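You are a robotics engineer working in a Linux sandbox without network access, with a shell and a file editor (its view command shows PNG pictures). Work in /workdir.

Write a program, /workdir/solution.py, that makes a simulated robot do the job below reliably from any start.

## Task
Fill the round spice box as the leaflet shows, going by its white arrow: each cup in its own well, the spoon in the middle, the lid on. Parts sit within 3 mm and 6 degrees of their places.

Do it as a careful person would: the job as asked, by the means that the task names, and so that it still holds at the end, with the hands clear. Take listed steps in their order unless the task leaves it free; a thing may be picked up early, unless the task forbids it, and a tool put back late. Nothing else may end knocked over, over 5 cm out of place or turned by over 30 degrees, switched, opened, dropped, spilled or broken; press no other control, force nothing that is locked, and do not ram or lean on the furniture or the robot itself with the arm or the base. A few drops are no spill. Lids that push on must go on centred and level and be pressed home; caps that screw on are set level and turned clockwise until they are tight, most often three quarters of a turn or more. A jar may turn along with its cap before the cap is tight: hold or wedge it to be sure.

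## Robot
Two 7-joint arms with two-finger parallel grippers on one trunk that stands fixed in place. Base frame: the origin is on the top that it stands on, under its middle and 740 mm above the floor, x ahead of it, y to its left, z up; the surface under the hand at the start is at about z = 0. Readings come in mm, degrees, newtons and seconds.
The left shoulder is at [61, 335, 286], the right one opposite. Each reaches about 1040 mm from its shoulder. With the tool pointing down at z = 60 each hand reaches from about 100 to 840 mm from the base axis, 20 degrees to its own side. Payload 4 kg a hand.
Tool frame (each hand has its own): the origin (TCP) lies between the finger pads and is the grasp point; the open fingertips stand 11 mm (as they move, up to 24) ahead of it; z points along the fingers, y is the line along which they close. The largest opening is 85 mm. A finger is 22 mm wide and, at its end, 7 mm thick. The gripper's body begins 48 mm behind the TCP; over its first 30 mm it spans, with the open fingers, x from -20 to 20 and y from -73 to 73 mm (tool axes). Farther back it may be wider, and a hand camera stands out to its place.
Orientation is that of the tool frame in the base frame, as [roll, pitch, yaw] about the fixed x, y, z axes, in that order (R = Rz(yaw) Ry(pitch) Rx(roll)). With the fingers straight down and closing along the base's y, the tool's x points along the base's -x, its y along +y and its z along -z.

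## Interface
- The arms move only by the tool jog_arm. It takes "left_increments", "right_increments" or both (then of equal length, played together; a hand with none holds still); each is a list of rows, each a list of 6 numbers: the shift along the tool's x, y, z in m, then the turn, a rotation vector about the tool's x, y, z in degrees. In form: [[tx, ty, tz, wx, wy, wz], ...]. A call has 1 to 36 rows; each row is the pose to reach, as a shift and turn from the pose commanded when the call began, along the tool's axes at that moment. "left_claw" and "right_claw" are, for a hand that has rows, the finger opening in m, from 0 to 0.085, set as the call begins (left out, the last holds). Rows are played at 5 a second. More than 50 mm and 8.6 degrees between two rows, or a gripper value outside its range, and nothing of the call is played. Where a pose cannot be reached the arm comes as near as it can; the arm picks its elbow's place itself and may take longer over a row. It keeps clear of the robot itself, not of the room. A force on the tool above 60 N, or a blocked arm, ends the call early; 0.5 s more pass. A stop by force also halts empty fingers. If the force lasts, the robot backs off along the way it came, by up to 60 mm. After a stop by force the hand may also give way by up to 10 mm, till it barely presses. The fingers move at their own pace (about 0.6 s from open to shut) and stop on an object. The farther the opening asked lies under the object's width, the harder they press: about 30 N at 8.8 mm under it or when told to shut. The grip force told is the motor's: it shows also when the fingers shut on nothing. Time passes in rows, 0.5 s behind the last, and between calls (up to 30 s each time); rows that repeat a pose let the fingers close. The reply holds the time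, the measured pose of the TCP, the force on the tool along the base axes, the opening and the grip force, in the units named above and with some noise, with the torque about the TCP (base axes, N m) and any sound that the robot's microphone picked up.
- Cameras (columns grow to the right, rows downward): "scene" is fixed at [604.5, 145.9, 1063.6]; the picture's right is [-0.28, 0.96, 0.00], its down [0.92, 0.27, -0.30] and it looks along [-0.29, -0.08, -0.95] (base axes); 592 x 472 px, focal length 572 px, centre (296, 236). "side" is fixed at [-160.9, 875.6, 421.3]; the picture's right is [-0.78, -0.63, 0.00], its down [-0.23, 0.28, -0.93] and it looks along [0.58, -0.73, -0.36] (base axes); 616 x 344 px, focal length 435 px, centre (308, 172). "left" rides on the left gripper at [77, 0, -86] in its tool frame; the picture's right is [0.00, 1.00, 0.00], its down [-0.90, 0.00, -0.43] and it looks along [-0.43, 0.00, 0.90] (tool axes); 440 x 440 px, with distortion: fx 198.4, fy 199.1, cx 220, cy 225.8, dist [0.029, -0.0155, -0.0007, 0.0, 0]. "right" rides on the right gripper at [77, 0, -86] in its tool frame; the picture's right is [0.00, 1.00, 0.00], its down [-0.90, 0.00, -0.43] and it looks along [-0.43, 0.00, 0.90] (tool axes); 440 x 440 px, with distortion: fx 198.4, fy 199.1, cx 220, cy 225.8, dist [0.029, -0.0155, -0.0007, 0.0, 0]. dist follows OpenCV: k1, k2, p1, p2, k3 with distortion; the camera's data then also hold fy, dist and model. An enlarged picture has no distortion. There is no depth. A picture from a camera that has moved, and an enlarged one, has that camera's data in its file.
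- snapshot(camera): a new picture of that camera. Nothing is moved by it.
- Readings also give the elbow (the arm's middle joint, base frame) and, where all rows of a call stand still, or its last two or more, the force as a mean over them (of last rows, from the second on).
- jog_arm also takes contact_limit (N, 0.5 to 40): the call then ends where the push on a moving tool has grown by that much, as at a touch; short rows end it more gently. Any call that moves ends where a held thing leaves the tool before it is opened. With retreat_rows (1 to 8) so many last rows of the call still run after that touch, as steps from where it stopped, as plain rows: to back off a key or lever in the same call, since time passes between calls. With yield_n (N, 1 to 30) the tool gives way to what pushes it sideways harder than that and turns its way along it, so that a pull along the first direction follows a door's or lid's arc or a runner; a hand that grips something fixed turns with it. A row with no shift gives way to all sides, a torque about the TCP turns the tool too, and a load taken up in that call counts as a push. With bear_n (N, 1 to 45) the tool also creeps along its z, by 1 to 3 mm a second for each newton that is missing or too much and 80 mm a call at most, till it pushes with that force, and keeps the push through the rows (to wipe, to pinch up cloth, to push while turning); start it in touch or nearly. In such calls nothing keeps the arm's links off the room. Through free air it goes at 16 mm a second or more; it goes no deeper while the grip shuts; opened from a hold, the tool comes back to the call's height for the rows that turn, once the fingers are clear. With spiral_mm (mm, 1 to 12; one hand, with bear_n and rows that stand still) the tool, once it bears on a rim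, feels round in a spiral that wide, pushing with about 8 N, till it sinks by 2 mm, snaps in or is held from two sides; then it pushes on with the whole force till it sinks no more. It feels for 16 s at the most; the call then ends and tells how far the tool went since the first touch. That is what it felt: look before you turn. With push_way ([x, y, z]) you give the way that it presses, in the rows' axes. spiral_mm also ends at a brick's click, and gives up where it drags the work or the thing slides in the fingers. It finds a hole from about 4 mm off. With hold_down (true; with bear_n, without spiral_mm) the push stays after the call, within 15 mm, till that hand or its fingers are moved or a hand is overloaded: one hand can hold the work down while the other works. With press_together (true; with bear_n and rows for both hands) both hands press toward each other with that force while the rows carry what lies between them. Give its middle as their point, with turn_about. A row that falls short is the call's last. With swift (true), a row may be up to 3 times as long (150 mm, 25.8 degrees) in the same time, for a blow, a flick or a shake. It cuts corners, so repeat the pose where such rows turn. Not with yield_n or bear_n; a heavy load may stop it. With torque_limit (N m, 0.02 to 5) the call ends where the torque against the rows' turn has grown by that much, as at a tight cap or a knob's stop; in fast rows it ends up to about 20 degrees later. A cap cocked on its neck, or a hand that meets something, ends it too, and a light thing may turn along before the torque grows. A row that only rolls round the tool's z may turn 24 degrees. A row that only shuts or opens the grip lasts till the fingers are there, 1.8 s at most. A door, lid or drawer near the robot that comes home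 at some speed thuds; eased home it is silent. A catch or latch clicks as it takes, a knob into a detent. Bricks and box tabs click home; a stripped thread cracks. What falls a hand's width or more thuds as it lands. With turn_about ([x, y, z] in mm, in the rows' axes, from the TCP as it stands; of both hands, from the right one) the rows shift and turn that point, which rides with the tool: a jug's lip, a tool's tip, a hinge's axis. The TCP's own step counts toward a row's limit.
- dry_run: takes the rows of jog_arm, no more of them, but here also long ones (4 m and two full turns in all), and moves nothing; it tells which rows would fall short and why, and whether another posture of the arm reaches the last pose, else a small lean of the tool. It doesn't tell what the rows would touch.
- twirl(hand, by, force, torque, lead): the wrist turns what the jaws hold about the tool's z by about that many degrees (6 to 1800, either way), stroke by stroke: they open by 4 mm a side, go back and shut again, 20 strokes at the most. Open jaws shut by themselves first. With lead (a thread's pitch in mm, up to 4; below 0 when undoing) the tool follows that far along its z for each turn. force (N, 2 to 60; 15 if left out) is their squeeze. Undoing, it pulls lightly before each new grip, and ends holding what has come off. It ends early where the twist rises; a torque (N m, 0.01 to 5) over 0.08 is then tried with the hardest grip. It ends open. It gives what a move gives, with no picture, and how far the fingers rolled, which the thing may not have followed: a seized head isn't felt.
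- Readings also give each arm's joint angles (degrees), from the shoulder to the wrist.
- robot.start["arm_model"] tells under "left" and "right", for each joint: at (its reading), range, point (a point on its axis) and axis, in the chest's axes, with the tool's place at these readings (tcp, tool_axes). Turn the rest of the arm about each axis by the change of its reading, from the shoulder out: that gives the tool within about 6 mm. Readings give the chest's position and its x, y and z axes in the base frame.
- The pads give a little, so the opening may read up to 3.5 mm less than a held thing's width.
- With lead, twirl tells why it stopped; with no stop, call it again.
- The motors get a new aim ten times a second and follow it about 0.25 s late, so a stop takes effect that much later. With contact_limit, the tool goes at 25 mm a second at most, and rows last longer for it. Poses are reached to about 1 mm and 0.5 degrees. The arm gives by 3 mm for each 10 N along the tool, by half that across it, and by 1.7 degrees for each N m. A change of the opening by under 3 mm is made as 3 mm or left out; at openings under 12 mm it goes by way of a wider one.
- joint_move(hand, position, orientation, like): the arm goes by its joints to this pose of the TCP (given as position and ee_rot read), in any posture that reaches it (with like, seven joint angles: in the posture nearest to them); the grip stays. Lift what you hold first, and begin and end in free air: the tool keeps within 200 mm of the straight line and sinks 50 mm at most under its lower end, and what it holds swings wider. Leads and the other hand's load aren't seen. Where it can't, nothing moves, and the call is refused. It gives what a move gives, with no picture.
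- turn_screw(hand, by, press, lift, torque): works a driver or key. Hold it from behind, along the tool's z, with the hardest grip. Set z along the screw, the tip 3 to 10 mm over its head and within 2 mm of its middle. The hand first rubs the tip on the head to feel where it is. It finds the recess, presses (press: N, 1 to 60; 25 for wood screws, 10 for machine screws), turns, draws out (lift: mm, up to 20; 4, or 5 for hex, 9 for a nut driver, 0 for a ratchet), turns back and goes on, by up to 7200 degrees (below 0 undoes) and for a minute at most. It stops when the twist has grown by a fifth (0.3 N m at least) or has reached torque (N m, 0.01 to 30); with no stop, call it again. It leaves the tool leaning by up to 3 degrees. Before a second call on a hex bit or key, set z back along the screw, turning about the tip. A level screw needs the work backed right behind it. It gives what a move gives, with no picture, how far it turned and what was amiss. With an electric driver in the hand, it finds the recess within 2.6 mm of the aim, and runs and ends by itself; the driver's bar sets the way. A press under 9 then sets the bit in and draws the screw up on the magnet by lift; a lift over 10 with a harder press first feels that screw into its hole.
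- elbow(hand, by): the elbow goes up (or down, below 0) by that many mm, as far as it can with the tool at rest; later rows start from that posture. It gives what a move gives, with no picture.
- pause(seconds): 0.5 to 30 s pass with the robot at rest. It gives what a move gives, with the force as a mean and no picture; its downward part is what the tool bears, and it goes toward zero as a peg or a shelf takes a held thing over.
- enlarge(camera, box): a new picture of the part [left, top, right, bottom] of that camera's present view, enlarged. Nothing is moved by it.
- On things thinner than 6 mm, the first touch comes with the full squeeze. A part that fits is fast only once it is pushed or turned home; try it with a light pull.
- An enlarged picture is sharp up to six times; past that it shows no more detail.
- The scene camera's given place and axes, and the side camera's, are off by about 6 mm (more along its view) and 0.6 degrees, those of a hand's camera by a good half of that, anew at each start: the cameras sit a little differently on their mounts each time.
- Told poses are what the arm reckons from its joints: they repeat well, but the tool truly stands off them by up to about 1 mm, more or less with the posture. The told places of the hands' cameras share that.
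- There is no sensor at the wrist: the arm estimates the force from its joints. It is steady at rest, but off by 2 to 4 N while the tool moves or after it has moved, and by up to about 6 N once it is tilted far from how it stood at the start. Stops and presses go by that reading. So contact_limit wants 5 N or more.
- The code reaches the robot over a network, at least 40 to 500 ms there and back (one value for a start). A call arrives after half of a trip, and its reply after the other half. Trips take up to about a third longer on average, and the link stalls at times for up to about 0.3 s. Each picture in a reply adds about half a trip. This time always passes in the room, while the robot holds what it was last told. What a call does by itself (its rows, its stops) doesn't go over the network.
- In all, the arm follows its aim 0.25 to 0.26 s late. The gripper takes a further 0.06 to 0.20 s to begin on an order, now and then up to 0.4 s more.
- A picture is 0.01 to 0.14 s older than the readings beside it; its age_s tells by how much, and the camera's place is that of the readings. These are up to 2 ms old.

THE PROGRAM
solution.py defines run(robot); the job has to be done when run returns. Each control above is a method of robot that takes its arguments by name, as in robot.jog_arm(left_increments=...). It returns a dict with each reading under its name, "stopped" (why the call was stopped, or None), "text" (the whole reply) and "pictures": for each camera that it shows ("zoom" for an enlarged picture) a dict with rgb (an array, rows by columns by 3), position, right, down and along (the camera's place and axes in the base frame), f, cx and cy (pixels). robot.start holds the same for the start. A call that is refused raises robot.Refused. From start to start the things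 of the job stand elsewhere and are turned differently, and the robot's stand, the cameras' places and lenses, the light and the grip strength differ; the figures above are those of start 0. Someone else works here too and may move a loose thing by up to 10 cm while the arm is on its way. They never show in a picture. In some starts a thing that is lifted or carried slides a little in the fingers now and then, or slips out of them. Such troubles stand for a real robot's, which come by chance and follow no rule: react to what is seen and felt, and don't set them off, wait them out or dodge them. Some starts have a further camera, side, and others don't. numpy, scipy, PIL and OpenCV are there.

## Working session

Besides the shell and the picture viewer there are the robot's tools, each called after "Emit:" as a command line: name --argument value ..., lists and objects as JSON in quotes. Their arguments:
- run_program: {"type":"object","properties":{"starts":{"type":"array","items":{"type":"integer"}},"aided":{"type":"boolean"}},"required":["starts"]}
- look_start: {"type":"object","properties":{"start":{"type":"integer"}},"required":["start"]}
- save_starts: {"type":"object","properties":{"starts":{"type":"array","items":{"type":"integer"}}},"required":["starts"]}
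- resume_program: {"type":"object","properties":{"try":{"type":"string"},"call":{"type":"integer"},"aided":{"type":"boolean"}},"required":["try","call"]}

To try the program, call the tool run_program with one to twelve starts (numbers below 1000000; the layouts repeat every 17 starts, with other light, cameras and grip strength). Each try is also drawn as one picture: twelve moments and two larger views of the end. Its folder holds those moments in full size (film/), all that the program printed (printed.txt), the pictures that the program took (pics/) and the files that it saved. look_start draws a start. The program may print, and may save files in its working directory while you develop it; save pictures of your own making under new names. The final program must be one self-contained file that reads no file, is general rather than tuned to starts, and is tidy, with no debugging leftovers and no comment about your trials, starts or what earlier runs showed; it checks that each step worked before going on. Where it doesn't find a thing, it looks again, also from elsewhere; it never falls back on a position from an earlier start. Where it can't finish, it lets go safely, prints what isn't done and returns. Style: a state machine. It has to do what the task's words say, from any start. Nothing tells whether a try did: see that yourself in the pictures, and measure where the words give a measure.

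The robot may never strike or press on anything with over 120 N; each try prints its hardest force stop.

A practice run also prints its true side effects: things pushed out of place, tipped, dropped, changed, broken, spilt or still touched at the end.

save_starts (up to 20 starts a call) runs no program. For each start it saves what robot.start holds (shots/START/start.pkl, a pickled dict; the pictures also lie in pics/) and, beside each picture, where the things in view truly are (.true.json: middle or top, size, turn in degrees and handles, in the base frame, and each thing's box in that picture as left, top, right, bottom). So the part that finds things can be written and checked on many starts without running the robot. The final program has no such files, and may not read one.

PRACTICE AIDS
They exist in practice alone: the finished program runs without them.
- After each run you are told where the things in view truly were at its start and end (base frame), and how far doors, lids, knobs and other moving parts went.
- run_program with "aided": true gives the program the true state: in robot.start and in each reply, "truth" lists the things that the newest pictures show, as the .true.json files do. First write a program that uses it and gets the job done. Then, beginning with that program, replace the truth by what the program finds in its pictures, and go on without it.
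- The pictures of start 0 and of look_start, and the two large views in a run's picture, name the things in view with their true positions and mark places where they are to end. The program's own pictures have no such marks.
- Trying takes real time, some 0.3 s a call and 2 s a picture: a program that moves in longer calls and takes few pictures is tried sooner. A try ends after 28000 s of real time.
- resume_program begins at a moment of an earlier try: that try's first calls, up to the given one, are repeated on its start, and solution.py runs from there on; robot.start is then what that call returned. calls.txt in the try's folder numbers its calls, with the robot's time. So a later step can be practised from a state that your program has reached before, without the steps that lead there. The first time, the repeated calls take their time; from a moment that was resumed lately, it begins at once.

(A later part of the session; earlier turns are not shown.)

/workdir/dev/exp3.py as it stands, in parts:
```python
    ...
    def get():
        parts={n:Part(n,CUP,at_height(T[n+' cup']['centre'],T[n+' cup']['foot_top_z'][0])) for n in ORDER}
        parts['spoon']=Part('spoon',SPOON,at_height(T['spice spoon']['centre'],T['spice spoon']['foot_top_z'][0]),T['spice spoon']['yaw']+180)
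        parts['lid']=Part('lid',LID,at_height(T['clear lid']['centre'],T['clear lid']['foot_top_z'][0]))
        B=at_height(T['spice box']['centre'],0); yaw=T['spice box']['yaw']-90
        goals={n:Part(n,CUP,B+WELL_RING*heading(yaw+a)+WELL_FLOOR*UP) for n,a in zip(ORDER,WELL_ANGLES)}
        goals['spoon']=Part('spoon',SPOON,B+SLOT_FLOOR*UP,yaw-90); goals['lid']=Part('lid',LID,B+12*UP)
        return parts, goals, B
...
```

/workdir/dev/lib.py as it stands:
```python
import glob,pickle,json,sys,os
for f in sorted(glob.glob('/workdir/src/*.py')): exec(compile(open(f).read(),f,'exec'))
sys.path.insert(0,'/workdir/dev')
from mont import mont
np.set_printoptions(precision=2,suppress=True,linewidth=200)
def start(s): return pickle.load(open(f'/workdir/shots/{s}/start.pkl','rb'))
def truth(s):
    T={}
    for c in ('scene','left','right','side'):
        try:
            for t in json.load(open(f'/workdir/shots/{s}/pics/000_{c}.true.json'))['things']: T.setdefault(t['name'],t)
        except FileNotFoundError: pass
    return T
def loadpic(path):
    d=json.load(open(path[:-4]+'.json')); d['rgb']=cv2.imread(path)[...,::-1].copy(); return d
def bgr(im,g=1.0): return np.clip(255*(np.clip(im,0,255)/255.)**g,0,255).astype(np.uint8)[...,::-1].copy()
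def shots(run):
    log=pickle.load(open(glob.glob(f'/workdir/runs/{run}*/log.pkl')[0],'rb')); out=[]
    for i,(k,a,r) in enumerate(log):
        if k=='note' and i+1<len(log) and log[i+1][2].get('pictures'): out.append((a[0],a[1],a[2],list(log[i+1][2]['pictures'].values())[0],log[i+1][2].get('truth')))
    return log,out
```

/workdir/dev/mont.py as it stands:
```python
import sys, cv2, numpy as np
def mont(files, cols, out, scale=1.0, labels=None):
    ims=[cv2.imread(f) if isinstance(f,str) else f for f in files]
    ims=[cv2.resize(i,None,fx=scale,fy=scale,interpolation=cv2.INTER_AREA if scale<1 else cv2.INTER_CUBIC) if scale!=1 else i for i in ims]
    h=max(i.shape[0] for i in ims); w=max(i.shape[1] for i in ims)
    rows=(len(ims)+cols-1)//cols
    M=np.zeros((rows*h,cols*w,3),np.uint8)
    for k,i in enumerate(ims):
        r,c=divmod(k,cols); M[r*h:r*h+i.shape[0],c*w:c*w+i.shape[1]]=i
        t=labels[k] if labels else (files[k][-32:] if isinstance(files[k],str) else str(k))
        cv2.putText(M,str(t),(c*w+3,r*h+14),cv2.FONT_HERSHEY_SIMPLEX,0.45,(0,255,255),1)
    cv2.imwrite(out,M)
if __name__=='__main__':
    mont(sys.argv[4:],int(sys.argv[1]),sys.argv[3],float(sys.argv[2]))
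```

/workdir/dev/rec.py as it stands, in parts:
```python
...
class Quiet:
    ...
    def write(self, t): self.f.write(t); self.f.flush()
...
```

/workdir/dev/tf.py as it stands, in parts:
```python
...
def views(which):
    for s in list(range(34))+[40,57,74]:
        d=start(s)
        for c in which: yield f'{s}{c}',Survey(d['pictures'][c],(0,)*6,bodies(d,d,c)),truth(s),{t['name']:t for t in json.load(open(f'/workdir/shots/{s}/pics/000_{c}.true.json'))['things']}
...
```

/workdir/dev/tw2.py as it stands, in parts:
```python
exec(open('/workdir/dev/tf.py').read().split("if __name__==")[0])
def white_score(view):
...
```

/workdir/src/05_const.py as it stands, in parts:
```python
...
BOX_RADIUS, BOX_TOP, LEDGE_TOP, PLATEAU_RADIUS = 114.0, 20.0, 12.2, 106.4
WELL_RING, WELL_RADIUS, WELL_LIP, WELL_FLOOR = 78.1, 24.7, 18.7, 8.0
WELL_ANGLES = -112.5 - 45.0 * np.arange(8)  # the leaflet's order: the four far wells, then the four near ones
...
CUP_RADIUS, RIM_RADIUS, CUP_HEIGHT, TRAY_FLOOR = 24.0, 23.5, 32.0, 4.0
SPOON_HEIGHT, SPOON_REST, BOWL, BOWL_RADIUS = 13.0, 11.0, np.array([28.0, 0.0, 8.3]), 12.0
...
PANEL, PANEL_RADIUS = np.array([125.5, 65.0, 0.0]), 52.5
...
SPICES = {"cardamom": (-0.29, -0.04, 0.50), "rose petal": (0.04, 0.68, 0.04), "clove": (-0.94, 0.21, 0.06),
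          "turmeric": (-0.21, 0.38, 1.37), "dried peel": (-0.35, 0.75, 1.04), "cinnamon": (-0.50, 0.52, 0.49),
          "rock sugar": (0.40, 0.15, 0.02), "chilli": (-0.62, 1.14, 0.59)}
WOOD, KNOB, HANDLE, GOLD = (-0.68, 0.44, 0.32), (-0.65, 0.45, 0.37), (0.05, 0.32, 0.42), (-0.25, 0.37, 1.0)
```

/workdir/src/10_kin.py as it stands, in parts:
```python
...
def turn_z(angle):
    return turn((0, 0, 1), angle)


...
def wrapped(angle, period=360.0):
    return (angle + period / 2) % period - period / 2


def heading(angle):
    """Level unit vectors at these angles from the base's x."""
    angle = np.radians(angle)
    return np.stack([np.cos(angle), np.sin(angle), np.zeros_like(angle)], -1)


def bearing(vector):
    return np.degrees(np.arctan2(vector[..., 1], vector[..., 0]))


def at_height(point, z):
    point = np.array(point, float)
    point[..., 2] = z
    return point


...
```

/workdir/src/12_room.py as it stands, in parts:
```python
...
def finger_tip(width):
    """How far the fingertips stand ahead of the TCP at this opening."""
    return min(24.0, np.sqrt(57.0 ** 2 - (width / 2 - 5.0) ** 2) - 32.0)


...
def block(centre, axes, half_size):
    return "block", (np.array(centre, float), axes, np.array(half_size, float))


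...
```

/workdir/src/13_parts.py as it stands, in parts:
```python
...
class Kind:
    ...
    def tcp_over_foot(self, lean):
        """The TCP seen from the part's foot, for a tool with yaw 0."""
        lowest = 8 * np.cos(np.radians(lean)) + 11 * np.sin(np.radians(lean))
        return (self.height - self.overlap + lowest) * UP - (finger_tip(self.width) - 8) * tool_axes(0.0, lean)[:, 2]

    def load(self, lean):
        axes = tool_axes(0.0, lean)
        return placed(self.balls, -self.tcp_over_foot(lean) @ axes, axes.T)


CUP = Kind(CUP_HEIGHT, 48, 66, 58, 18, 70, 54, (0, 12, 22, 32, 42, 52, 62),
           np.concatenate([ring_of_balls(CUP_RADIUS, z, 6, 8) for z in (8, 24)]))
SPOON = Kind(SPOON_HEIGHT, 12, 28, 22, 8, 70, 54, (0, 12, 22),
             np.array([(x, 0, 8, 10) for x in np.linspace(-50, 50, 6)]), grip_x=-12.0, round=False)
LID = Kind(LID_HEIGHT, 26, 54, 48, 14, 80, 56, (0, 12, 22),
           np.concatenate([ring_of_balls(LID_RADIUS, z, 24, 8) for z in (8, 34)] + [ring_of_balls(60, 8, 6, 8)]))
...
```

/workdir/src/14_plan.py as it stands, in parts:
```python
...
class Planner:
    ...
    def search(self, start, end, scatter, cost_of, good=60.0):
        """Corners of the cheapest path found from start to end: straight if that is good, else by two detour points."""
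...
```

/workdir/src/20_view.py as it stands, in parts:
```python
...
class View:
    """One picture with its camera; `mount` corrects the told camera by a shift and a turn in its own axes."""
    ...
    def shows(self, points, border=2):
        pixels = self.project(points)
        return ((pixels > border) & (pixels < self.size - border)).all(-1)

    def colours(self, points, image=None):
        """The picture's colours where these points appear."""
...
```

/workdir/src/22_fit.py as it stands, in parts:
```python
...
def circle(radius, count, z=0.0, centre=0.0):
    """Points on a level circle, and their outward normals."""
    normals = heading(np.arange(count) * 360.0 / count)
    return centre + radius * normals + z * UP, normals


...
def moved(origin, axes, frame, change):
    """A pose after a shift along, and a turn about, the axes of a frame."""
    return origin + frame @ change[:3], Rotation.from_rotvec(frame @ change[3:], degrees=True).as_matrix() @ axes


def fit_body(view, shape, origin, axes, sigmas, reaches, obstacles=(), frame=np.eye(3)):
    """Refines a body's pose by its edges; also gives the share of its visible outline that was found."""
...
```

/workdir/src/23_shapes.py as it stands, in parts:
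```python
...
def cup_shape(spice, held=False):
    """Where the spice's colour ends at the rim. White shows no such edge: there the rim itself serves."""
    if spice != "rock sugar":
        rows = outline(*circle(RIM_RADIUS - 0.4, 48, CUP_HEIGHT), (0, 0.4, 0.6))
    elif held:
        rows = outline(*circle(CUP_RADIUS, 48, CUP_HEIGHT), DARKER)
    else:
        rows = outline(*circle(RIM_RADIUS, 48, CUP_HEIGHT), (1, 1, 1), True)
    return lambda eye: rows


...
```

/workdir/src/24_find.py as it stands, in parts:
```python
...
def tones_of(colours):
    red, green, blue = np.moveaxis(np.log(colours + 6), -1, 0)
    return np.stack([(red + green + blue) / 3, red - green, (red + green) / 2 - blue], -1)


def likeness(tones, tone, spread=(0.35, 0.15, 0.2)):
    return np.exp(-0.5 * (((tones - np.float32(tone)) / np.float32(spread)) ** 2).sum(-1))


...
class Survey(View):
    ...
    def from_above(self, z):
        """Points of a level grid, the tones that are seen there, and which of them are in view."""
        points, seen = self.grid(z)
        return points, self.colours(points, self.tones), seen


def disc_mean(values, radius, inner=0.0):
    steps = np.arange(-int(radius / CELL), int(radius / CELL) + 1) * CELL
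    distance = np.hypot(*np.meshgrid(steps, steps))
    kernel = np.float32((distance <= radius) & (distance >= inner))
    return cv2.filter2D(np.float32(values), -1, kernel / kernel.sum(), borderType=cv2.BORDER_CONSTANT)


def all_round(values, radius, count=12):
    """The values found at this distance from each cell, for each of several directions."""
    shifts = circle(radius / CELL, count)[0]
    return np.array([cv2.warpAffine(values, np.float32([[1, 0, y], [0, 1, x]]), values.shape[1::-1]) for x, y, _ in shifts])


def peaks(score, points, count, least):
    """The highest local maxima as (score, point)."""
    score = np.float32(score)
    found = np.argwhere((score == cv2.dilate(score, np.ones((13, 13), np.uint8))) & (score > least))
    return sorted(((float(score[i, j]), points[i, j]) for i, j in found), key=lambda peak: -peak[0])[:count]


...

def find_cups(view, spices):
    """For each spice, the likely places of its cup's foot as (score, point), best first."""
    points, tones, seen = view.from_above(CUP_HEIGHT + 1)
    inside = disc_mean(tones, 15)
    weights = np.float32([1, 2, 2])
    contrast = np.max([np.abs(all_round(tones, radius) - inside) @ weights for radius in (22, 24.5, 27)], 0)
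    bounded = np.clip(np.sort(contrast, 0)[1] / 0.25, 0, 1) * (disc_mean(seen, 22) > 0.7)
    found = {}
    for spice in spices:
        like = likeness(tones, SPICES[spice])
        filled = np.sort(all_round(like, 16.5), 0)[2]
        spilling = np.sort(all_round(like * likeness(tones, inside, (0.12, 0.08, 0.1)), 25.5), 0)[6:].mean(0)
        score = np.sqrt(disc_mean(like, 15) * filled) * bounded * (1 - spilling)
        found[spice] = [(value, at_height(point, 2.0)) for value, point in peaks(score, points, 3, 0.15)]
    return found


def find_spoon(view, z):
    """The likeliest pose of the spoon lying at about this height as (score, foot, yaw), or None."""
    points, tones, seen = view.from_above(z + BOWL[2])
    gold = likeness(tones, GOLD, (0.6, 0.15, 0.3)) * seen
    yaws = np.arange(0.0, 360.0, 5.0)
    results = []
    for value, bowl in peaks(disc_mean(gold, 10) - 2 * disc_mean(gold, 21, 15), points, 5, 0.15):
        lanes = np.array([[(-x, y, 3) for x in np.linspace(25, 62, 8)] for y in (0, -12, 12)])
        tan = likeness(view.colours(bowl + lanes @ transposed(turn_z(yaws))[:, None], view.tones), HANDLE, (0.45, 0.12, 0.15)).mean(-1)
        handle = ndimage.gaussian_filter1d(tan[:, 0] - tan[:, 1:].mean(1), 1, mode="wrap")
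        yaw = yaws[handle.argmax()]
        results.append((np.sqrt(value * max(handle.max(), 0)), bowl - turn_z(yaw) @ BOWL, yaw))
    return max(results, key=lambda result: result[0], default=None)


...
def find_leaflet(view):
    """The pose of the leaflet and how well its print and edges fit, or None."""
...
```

View /workdir/pics/m.png

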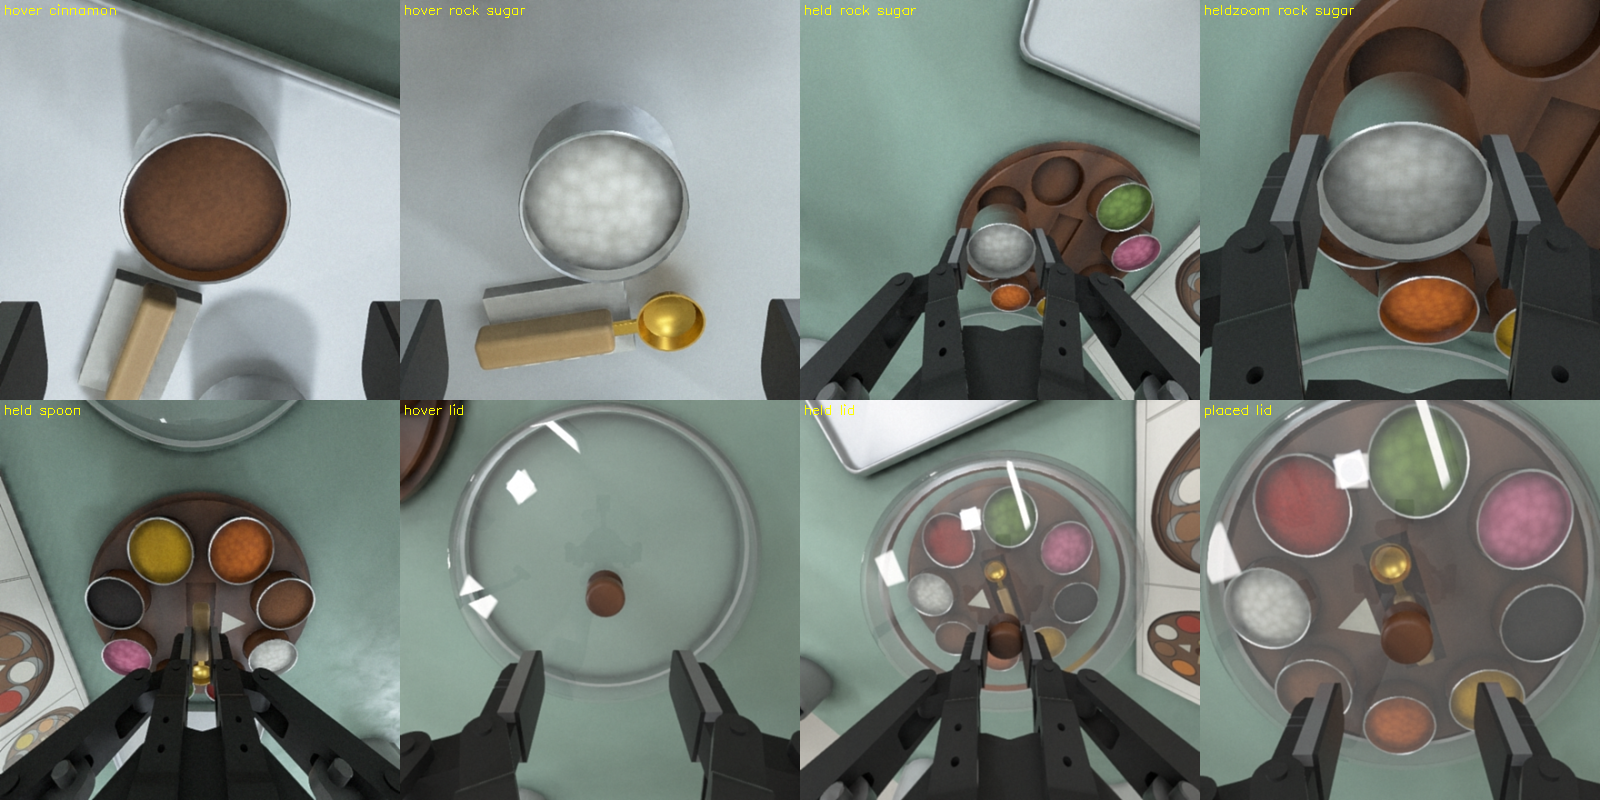

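```bash
cd /workdir; export OMP_NUM_THREADS=1; cat > dev/th.py <<'E'
exec(open('/workdir/dev/lib.py').read())
C=pickle.load(open('dev/cal.pkl','rb'))
def fingers(tcp,ax,w):
    tip=finger_tip(w)
    return [block(tcp+ax@[0,s*(w/2+y),tip-z],ax,(x,y+0.7,h)) for s in(-1,1) for x,y,z,h in((12,4,20,21),(14,8,32,18),(20,17,62,26))]+[block(tcp+ax@[0,0,-70],ax,(20,75,24))]
rng=np.random.default_rng(0)
if __name__=='__main__':
 for run in C:
  log,S=shots(run); T={t['name']:t for t in log[0][2]['truth']}
  for tag,h,rd,pic,tr in S:
    if not tag.startswith('held') or not re.search(sys.argv[1],tag) if (re:=__import__('re')) else 0: continue
    n=tag.split(' ',1)[1]
    if tag.startswith('held ') and n!='lid': continue
    v=View(pic,C[run][h][0]); tcp=np.array(rd[h+'_position']); ax=Rotation.from_euler('xyz',rd[h+'_ee_rot'],degrees=True).as_matrix()
    kind={'lid':LID,'spoon':SPOON}.get(n,CUP); yaw=bearing(ax[:,1])+90; lean=np.degrees(np.arctan2(ax[2,0],-ax[2,2]))
    py=0
    if n=='spoon': py=T['spice box']['yaw']-180
    foot=tcp-turn_z(yaw)@kind.tcp_over_foot(lean)-kind.grip_x*heading(py)
    shape={'lid':lid_shape,'spoon':spoon_shape}.get(n) or cup_shape(n,True)
    fr=turn_z(yaw); out=[]
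    for d in ([0,0,0,0,0,0],[3,0,3,0,0,0],[-2,0,2,0,5,0]):
        o,a=moved(foot,turn_z(py),fr,np.array(d,float))
        o,a,q=fit_body(v,shape,o,a,np.array([5,0.7,5,1,8,1.]),(6,4,3,2,1.5,1),fingers(tcp,ax,rd[h+'_width']),fr)
        rv=Rotation.from_matrix(a@turn_z(py).T).as_rotvec(degrees=True)@fr
        out.append(f"{np.round((o-foot)@fr,1)} {rv[1]:.1f} {q:.2f}")
    print(run[-6:],n[:6],round(lean),round(wrapped(py-yaw)) if n=='spoon' else '',' | '.join(out))
E
python dev/th.py 'spoon|lid|sugar|clove|cinn'
```

```text
start0 clove 0  [ 0.4  0.2 -0.5] 0.1 1.00 | [ 1.   0.1 -0. ] -0.4 1.00 | [ 0.1  0.2 -0.6] 0.4 1.00
start0 cinnam 0  [ 0.3  0.1 -0.1] -0.3 1.00 | [0.9 0.  0.4] -0.8 1.00 | [ 0.1  0.1 -0.2] 0.0 0.98
start0 rock s 12  [-0.8 -0.1  1. ] 1.4 0.93 | [ 0.5 -0.1  2.1] -0.2 0.87 | [-1.5 -0.1  0.5] 2.4 0.93
start0 spoon 0 -180 [0.4 0.  0.5] -0.3 1.00 | [1.3 0.  1.9] -1.2 0.94 | [-0.4  0.   1.3] 3.6 0.74
start0 lid 0  [ 0.3  0.6 -0.5] 0.4 0.71 | [ 0.3  0.6 -0.4] 0.4 0.71 | [ 0.3  0.6 -0.4] 0.4 0.71
start1 clove 0  [-0.9 -0.3 -0.2] 0.2 1.00 | [-0.2 -0.2  0.4] -0.4 1.00 | [-1.2 -0.3 -0.3] 0.4 1.00
start1 cinnam 0  [-1.   0.  -0.1] -0.0 1.00 | [-0.4  0.   0.4] -0.5 1.00 | [-1.5  0.  -0.2] 0.5 0.88
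start1 rock s 0  [0.1 0.  0.3] 1.4 0.98 | [1.9 0.  1.4] -0.0 0.73 | [-0.3  0.   0. ] 1.8 0.98
start1 spoon 0 180 [ 0.1 -0.2  0.5] -0.5 0.97 | [ 1.2 -0.1  1.9] -1.4 1.00 | [-0.9 -0.2  2.3] 5.0 0.71
start1 lid 0  [2.  0.  0.4] -0.5 0.75 | [2.  0.  0.4] -0.5 0.74 | [-2.1 -0.   0.6] 4.1 0.29
start2 clove 0  [ 0.8 -0.  -0.9] 0.1 1.00 | [ 1.3 -0.  -0.5] -0.3 1.00 | [ 0.5 -0.  -1. ] 0.4 1.00
start2 cinnam 0  [-0.3 -0.1 -0.2] 0.4 0.98 | [ 0.3 -0.1  0.2] -0.1 1.00 | [-1.3 -0.1 -0.3] 1.6 0.98
start2 rock s 0  [ 0.4 -0.1 -0.5] 0.4 0.79 | [ 2.2 -0.1  1. ] -0.9 0.70 | [-1.2 -0.2 -0. ] 2.8 0.81
start2 spoon 0 180 [ 1.   0.1 -0. ] -0.0 0.91 | [2.1 0.1 1.5] -1.0 0.92 | [-2.4  0.1  2.8] 5.7 0.61
start2 lid 0  [-0.1 -0.2 -0.8] 0.1 0.63 | [-0.1 -0.2 -0.8] 0.1 0.63 | [-0.1 -0.2 -0.8] 0.1 0.63
start6 clove 22  [-0.   0.2  0.5] -0.0 1.00 | [0.7 0.2 1. ] -1.3 1.00 | [-0.9  0.2  0.1] 1.7 1.00
start6 cinnam 0  [-0.3  0.3  0.2] 0.5 0.88 | [0.4 0.3 0.6] -0.1 1.00 | [-1.6  0.3  0.2] 2.4 0.88
start6 rock s 0  [ 0.8 -0.2  0.4] 0.5 0.69 | [ 2.7 -0.2  1.6] -1.3 0.78 | [-0.5 -0.3  0.1] 2.1 0.91
start6 spoon 0 180 [0.7 0.  0.3] -0.6 0.97 | [1.6 0.  1.6] -1.6 1.00 | [-0.2 -0.   1.9] 4.8 0.71
start6 lid 0  [-0.4 -0.7 -0.7] -0.1 0.71 | [-0.4 -0.7 -0.7] -0.1 0.72 | [-0.4 -0.7 -0.7] -0.0 0.66
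```

```bash
cd /workdir; export OMP_NUM_THREADS=1; cat runs/011_start4/out.txt | tail -12 | cut -c1-220; cat > dev/t8.py <<'E'
exec(open('/workdir/dev/lib.py').read())
log,S=shots('011_start4')
for j,(k,a,r) in list(enumerate(log))[-22:]:
    if 'left_position' in r: print(j,k,len(a.get('left_increments',[])),np.array(a.get('left_increments',[[0]*6])[-1][:3])*1000,r['clock'],r['left_position'],r['left_wrist_force'],r['left_width'],r['stopped'])
log,S=shots('011_start1')
for j,(k,a,r) in list(enumerate(log))[20:36]:
    if 'left_position' in r: print(j,k,len(a.get('left_increments',[])),np.array(a.get('left_increments',[[0]*6])[-1][:3])*1000,r['clock'],r['left_position'],r['left_wrist_force'],r['left_width'],r['stopped'])
E
python dev/t8.py
```

```text
cardamom grasp [405.  304.   39.7  30.    0. ] 45 41.2
  gripped True 38.4 0.0
  carry 2 26 38.4
  moved cardamom cup [326.0, 290.0, 20.0] [4.0, 36.0] -87.0 0
  SLID [-82.1 269.7 -50. ]
  placed True [ 0.1  0.2 -3.5] 38.4
SETBACK the left arm was stopped on its way 58.4 [ 489.2 -248.3  131.6]
22 jog_arm 3 [ 0. -0. -0.] 51.4 [405.5, 303.8, 109.8] [1.5, 1.0, 0.7] 66.4 None
25 jog_arm 5 [ 0.  0. 40.] 53.4 [404.9, 304.1, 69.7] [1.6, 1.4, 0.8] 66.4 None
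26 jog_arm 11 [ 0.  0. 30.] 56.3 [405.0, 303.9, 40.0] [1.5, 1.4, 1.5] 66.4 None
27 jog_arm 4 [0. 0. 0.] 58.3 [405.0, 303.9, 40.0] [1.6, 1.4, 1.4] 38.4 None
28 jog_arm 8 [  0.   0. -50.] 60.6 [404.9, 304.0, 90.1] [1.1, 0.7, 0.7] 38.4 None
30 jog_arm 17 [-139.21  247.24    0.  ] 65.2 [407.7, 20.5, 89.5] [1.7, 1.4, 1.3] 38.4 None
36 jog_arm 27 [ 82.06 269.72 -19.  ] 72.3 [489.8, -249.2, 108.2] [1.8, 1.0, 0.6] 38.4 None
37 jog_arm 13 [ 0.  0. 19.] 75.6 [490.2, -249.2, 90.2] [1.7, 0.9, 0.2] 38.4 None
38 jog_arm 4 [0. 0. 0.] 77.5 [490.4, -249.2, 89.6] [2.1, 1.0, -0.5] 58.4 None
39 jog_arm 6 [  0.   0. -64.] 79.1 [489.2, -248.3, 131.6] [2.7, 0.3, -0.8] 58.4 None
42 jog_arm 4 [0. 0. 0.] 81.0 [489.3, -248.5, 132.1] [2.8, 0.4, -0.3] 66.4 None
43 jog_arm 5 [  0.21   0.   -40.  ] 82.1 [488.5, -246.5, 142.0] [0.5, 1.3, 0.6] 66.4 None
21 joint_move 0 [0 0 0] 39.2 [387.4, 404.6, 109.6] [1.5, 1.2, 0.7] 85.3 None
22 jog_arm 3 [-0.  0. -0.] 40.8 [387.9, 404.1, 109.8] [1.5, 1.2, 0.7] 66.2 None
25 jog_arm 5 [ 0.  0. 40.] 42.5 [388.2, 404.0, 69.8] [-0.7, 1.6, 1.2] 66.2 None
26 jog_arm 11 [ 0.  0. 30.] 45.3 [387.9, 403.6, 40.0] [0.4, 1.8, 1.9] 66.2 None
27 jog_arm 4 [0. 0. 0.] 47.1 [387.9, 403.6, 40.0] [0.3, 1.7, 2.0] 47.5 None
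28 jog_arm 8 [  0.   0. -50.] 49.3 [388.0, 404.0, 89.6] [-1.6, 1.3, -0.6] 47.5 None
30 jog_arm 18 [ 245.16 -148.04    0.  ] 53.8 [393.7, 117.7, 89.2] [0.5, 0.5, -0.7] 47.5 None
35 jog_arm 6 [ 0.  0. 31.] 55.8 [393.0, 118.1, 58.5] [-0.2, -0.9, -0.4] 47.5 None
```

```bash
cd /workdir; export OMP_NUM_THREADS=1; python - <<'E'
import re
p='src/24_find.py'; s=open(p).read()
a=s.index('def find_cups'); b=s.index('def find_spoon')
s=s[:a]+'''def white_discs(tones):
    """How much each cell looks like the middle of an even, pale disc that darkens toward its rim all round."""
    light = np.ascontiguousarray(tones[..., 0])
    smooth = cv2.blur(light, (3, 3))
    inside = disc_mean(smooth, 13)
    rim = np.min([all_round(light, radius, 16) for radius in (20, 21.5, 23, 24.5)], 0)
    drop = np.sort(np.minimum(all_round(smooth, 14, 16), inside) - rim, 0)[:8]
    even = np.exp(-0.5 * (disc_mean(smooth ** 2, 13) - inside ** 2) / 0.06 ** 2)
    return np.clip(drop / 0.1, 0, 1).mean(0) * even * disc_mean(likeness(tones, SPICES[WHITE], (0.5, 0.1, 0.14)), 15)


def find_cups(view, spices):
    """For each spice, the likely places of its cup's foot as (score, point), best first."""
    points, tones, seen = view.from_above(CUP_HEIGHT + 1)
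    inside = disc_mean(tones, 15)
    contrast = np.max([np.abs(all_round(tones, radius) - inside) @ np.float32([1, 2, 2]) for radius in (22, 24.5, 27)], 0)
    bounded = np.clip(np.sort(contrast, 0)[1] / 0.25, 0, 1)
    found = {}
    for spice in spices:
        if spice == WHITE:
            score = white_discs(tones) ** 1.5
        else:
            like = likeness(tones, SPICES[spice])
            filled = np.sort(all_round(like, 16.5), 0)[2]
            spilling = np.sort(all_round(like * likeness(tones, inside, (0.12, 0.08, 0.1)), 25.5), 0)[6:].mean(0)
            score = np.sqrt(np.maximum(disc_mean(like, 15) * filled, 0)) * bounded * (1 - spilling)
        found[spice] = [(value, at_height(point, 2.0)) for value, point in peaks(score * (disc_mean(seen, 22) > 0.7), points, 4, 0.3)]
    return found


'''+s[b:]
s+='''

def read_panel(view, origin, axes):
    """From the leaflet's last panel: the spice of each well and the spoon's turn from the arrow, or None."""
    origin, axes, share = fit_body(view, panel_shape, origin, axes, np.array([20, 20, 8, 0, 0, 0]), (20, 12, 8, 5, 3, 2), frame=axes)
    if share < 0.6:
        return None

    def tones_at(centres, radius):
        spots = PANEL + centres[..., None, :] + np.concatenate([circle(radius, 8)[0], circle(radius / 2, 4)[0]])
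        return np.median(tones_of(view.colours(origin + spots @ axes.T)), -2)

    scale, yaws = PANEL_RADIUS / BOX_RADIUS, np.arange(0.0, 360.0, 45.0)
    paper = tones_at(np.zeros(3), PANEL_RADIUS + 6)
    arrow = yaws[tones_at(31 * scale * heading(yaws), 2).sum(-1).argmax()]
    return paper, arrow, tones_at(WELL_RING * scale * heading(arrow + WELL_ANGLES), 5), tones_at(BOWL[0] * scale * heading(arrow + np.array([-90, 90])), 3), share
'''
open(p,'w').write(s)
p='src/05_const.py'; s=open(p).read()
s=s.replace('WOOD, KNOB, HANDLE','WHITE = "rock sugar"\nWOOD, KNOB, HANDLE'); open(p,'w').write(s)
p='src/23_shapes.py'; s=open(p).read()
s=s.replace('spice != "rock sugar"','spice != WHITE'); open(p,'w').write(s)
E
cat > dev/tp.py <<'E'
exec(open('/workdir/dev/tf.py').read().split("if __name__==")[0])
ims=[];R=[]
for name,v,T,vis in views(['scene','right']):
    if not v.useful: continue
    f=find_leaflet(v)
    if not f or f[2]<0.45: continue
    o,a=f[:2]; ring=o+circle(60,12,centre=PANEL)[0]@a.T
    if not (v.shows(ring)&(v.colours(ring,v.open)>.5)).all(): continue
    o,a,q=fit_body(v,panel_shape,o,a,np.array([20,20,8,0,0,0]),(20,12,8,5,3,2),frame=a)
    x,y=np.meshgrid(np.arange(-64,64,1.),np.arange(64,-64,-1.))
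    im=bgr(v.colours(o+(PANEL+np.stack([x,y,0*x],-1))@a.T)); cv2.putText(im,f'{name} {q:.2f}',(2,10),0,0.4,(0,0,255)); ims.append(im)
print(len(ims)); n=12
ims+= [0*ims[0]]*(-len(ims)%n)
cv2.imwrite('pics/m.png',np.vstack([np.hstack(ims[i:i+n]) for i in range(0,len(ims),n)]))
E
python dev/tp.py
```

```text
27
```

View /workdir/pics/m.png

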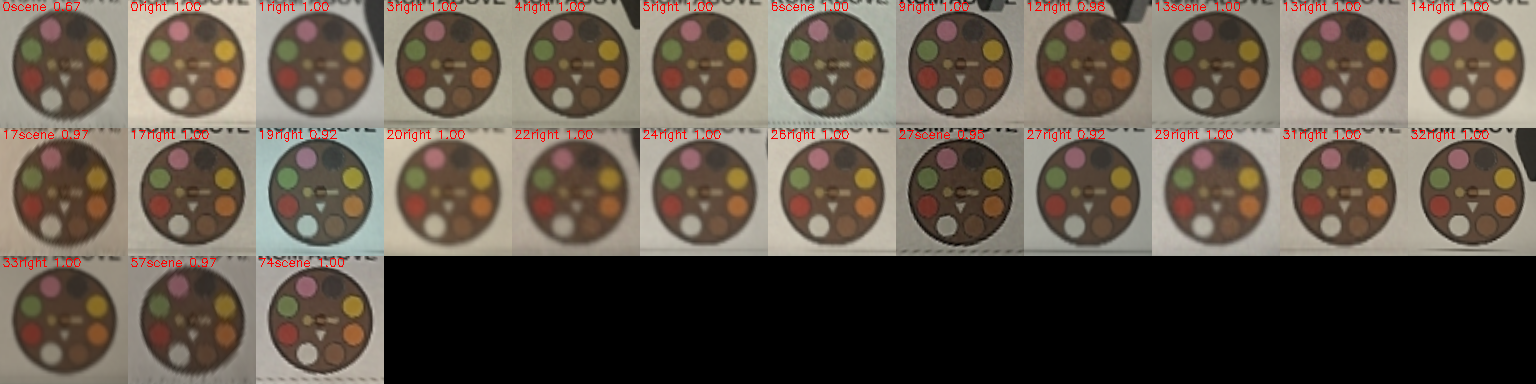

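```bash
cd /workdir; export OMP_NUM_THREADS=1; cat > dev/tp.py <<'E'
exec(open('/workdir/dev/tf.py').read().split("if __name__==")[0])
R=[]
for name,v,T,vis in views(['scene','right']):
    if not v.useful: continue
    f=find_leaflet(v)
    if not f or f[2]<0.45: continue
    o,a=f[:2]; ring=o+circle(60,12,centre=PANEL)[0]@a.T
    if not (v.shows(ring)&(v.colours(ring,v.open)>.5)).all(): continue
    R.append(read_panel(v,o,a))
pickle.dump(R,open('/tmp/r.pkl','wb'))
S=np.array(list(SPICES.values())); S0=S-S.mean(0)
D=np.array([r[2]-r[2].mean(0) for r in R]); print([r[1] for r in R]); print(np.hstack([D.mean(0),D.std(0),S0]))
print(np.array([r[3][0]-r[3][1] for r in R]).T)
for d in D:
    d=d/d.std(0); s=S0/S0.std(0); c=((d[:,None]-s[None])**2).sum(-1); i,j=linear_sum_assignment(c)
    alt=min(c[a,j[b]]+c[b,j[a]]-c[a,j[a]]-c[b,j[b]] for a in range(8) for b in range(a))
    print((j==np.arange(8)).all(),round(c[i,j].max(),1),round(alt,1),end=' | ')
E
python dev/tp.py
```

```text
[np.float64(180.0), np.float64(180.0), np.float64(180.0), np.float64(180.0), np.float64(180.0), np.float64(180.0), np.float64(180.0), np.float64(180.0), np.float64(180.0), np.float64(180.0), np.float64(180.0), np.float64(180.0), np.float64(180.0), np.float64(180.0), np.float64(180.0), np.float64(180.0), np.float64(180.0), np.float64(180.0), np.float64(180.0), np.float64(270.0), np.float64(180.0), np.float64(180.0), np.float64(180.0), np.float64(180.0), np.float64(180.0), np.float64(180.0), np.float64(180.0)]
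[[-0.45 -0.16 -0.28  0.11  0.04  0.05  0.02 -0.51 -0.01]
 [ 0.05 -0.06  0.53  0.04  0.04  0.17  0.35  0.21 -0.47]
 [-0.02  0.17  0.32  0.09  0.07  0.12 -0.63 -0.26 -0.45]
 [-0.12  0.02 -0.01  0.04  0.02  0.12  0.1  -0.09  0.86]
 [ 0.47 -0.21 -0.3   0.1   0.08  0.13 -0.04  0.28  0.53]
 [-0.2   0.44  0.09  0.01  0.08  0.02 -0.19  0.05 -0.02]
 [ 0.05 -0.34 -0.05  0.09  0.02  0.06  0.71 -0.32 -0.49]
 [ 0.21  0.14 -0.3   0.08  0.07  0.08 -0.31  0.67  0.08]]
[[-0.58 -0.53 -0.52 -0.57 -0.61 -0.51 -0.62 -0.62 -0.52 -0.64 -0.6  -0.56 -0.64 -0.57 -0.58 -0.46 -0.43 -0.5  -0.55 -0.02 -0.56 -0.46 -0.6  -0.65 -0.49 -0.57 -0.65]
 [ 0.18  0.14  0.15  0.18  0.16  0.15  0.16  0.18  0.16  0.17  0.17  0.16  0.17  0.17  0.15  0.15  0.14  0.15  0.15  0.01  0.16  0.14  0.16  0.18  0.16  0.15  0.16]
 [ 0.18  0.16  0.15  0.18  0.19  0.16  0.18  0.18  0.18  0.19  0.18  0.16  0.21  0.18  0.15  0.17  0.15  0.16  0.17  0.13  0.17  0.16  0.2   0.18  0.18  0.19  0.14]]
False 0.0 3.2 | False 0.0 3.2 | False 0.1 3.4 | False 0.1 3.2 | False 0.0 3.3 | False 0.0 3.4 | False 0.0 3.4 | False 0.0 3.3 | False 0.0 3.3 | False 0.0 3.3 | False 0.1 3.3 | False 0.0 3.3 | False 0.1 3.4 | False 0.1 3.3 | False 0.0 3.3 | False 0.0 3.4 | False 0.0 3.3 | False 0.0 3.3 | False 0.0 3.3 | True 0.1 3.2 | False 0.0 3.3 | False 0.0 3.4 | False 0.0 3.3 | False 0.0 3.3 | False 0.0 3.4 | False 0.0 3.4 | False 0.0 3.2 | 
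```

```bash
cd /workdir; export OMP_NUM_THREADS=1; sed -i 's/heading(yaws), 2).sum(-1).argmax()\]/heading(yaws), 2).dot([1, -1, -1]).argmax()]/' src/24_find.py; python dev/tp.py | tail -n +1 | sed 's/np.float64//g' | cut -c1-330
```

```text
[(270.0), (270.0), (270.0), (270.0), (270.0), (270.0), (270.0), (270.0), (270.0), (270.0), (270.0), (270.0), (270.0), (270.0), (270.0), (270.0), (270.0), (270.0), (270.0), (270.0), (270.0), (270.0), (270.0), (270.0), (270.0), (270.0), (270.0)]
[[ 0.04 -0.35 -0.04  0.02  0.01  0.01  0.02 -0.51 -0.01]
 [ 0.22  0.13 -0.31  0.02  0.01  0.02  0.35  0.21 -0.47]
 [-0.47 -0.15 -0.29  0.02  0.01  0.02 -0.63 -0.26 -0.45]
 [ 0.04 -0.06  0.57  0.02  0.    0.03  0.1  -0.09  0.86]
 [-0.    0.18  0.34  0.02  0.01  0.02 -0.04  0.28  0.53]
 [-0.13  0.02 -0.04  0.03  0.01  0.01 -0.19  0.05 -0.02]
 [ 0.49 -0.23 -0.33  0.02  0.01  0.01  0.71 -0.32 -0.49]
 [-0.2   0.46  0.09  0.01  0.01  0.01 -0.31  0.67  0.08]]
[[-0.03  0.02 -0.05 -0.04 -0.01 -0.05  0.03 -0.03 -0.05 -0.02 -0.04  0.05 -0.    0.09  0.03 -0.01 -0.02 -0.03 -0.04 -0.02 -0.05 -0.04 -0.05 -0.06 -0.07 -0.01  0.01]
 [-0.   -0.01 -0.01  0.01 -0.    0.01 -0.01 -0.01 -0.01 -0.   -0.   -0.01  0.   -0.01  0.01  0.    0.   -0.01 -0.    0.01  0.02 -0.   -0.    0.01  0.    0.   -0.01]
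 [ 0.12  0.09  0.1   0.12  0.11  0.13  0.1   0.12  0.12  0.13  0.14  0.12  0.09  0.11  0.13  0.11  0.08  0.1   0.12  0.13  0.15  0.1   0.14  0.12  0.12  0.08  0.1 ]]
True 0.0 3.2 | True 0.0 3.2 | True 0.1 3.4 | True 0.1 3.2 | True 0.0 3.3 | True 0.0 3.4 | True 0.0 3.4 | True 0.0 3.3 | True 0.0 3.3 | True 0.0 3.3 | True 0.1 3.3 | True 0.0 3.3 | True 0.1 3.4 | True 0.1 3.3 | True 0.0 3.3 | True 0.0 3.4 | True 0.0 3.3 | True 0.0 3.3 | True 0.0 3.3 | True 0.1 3.2 | True 0.0 3.3 | True 0.0 3.4 | 
```

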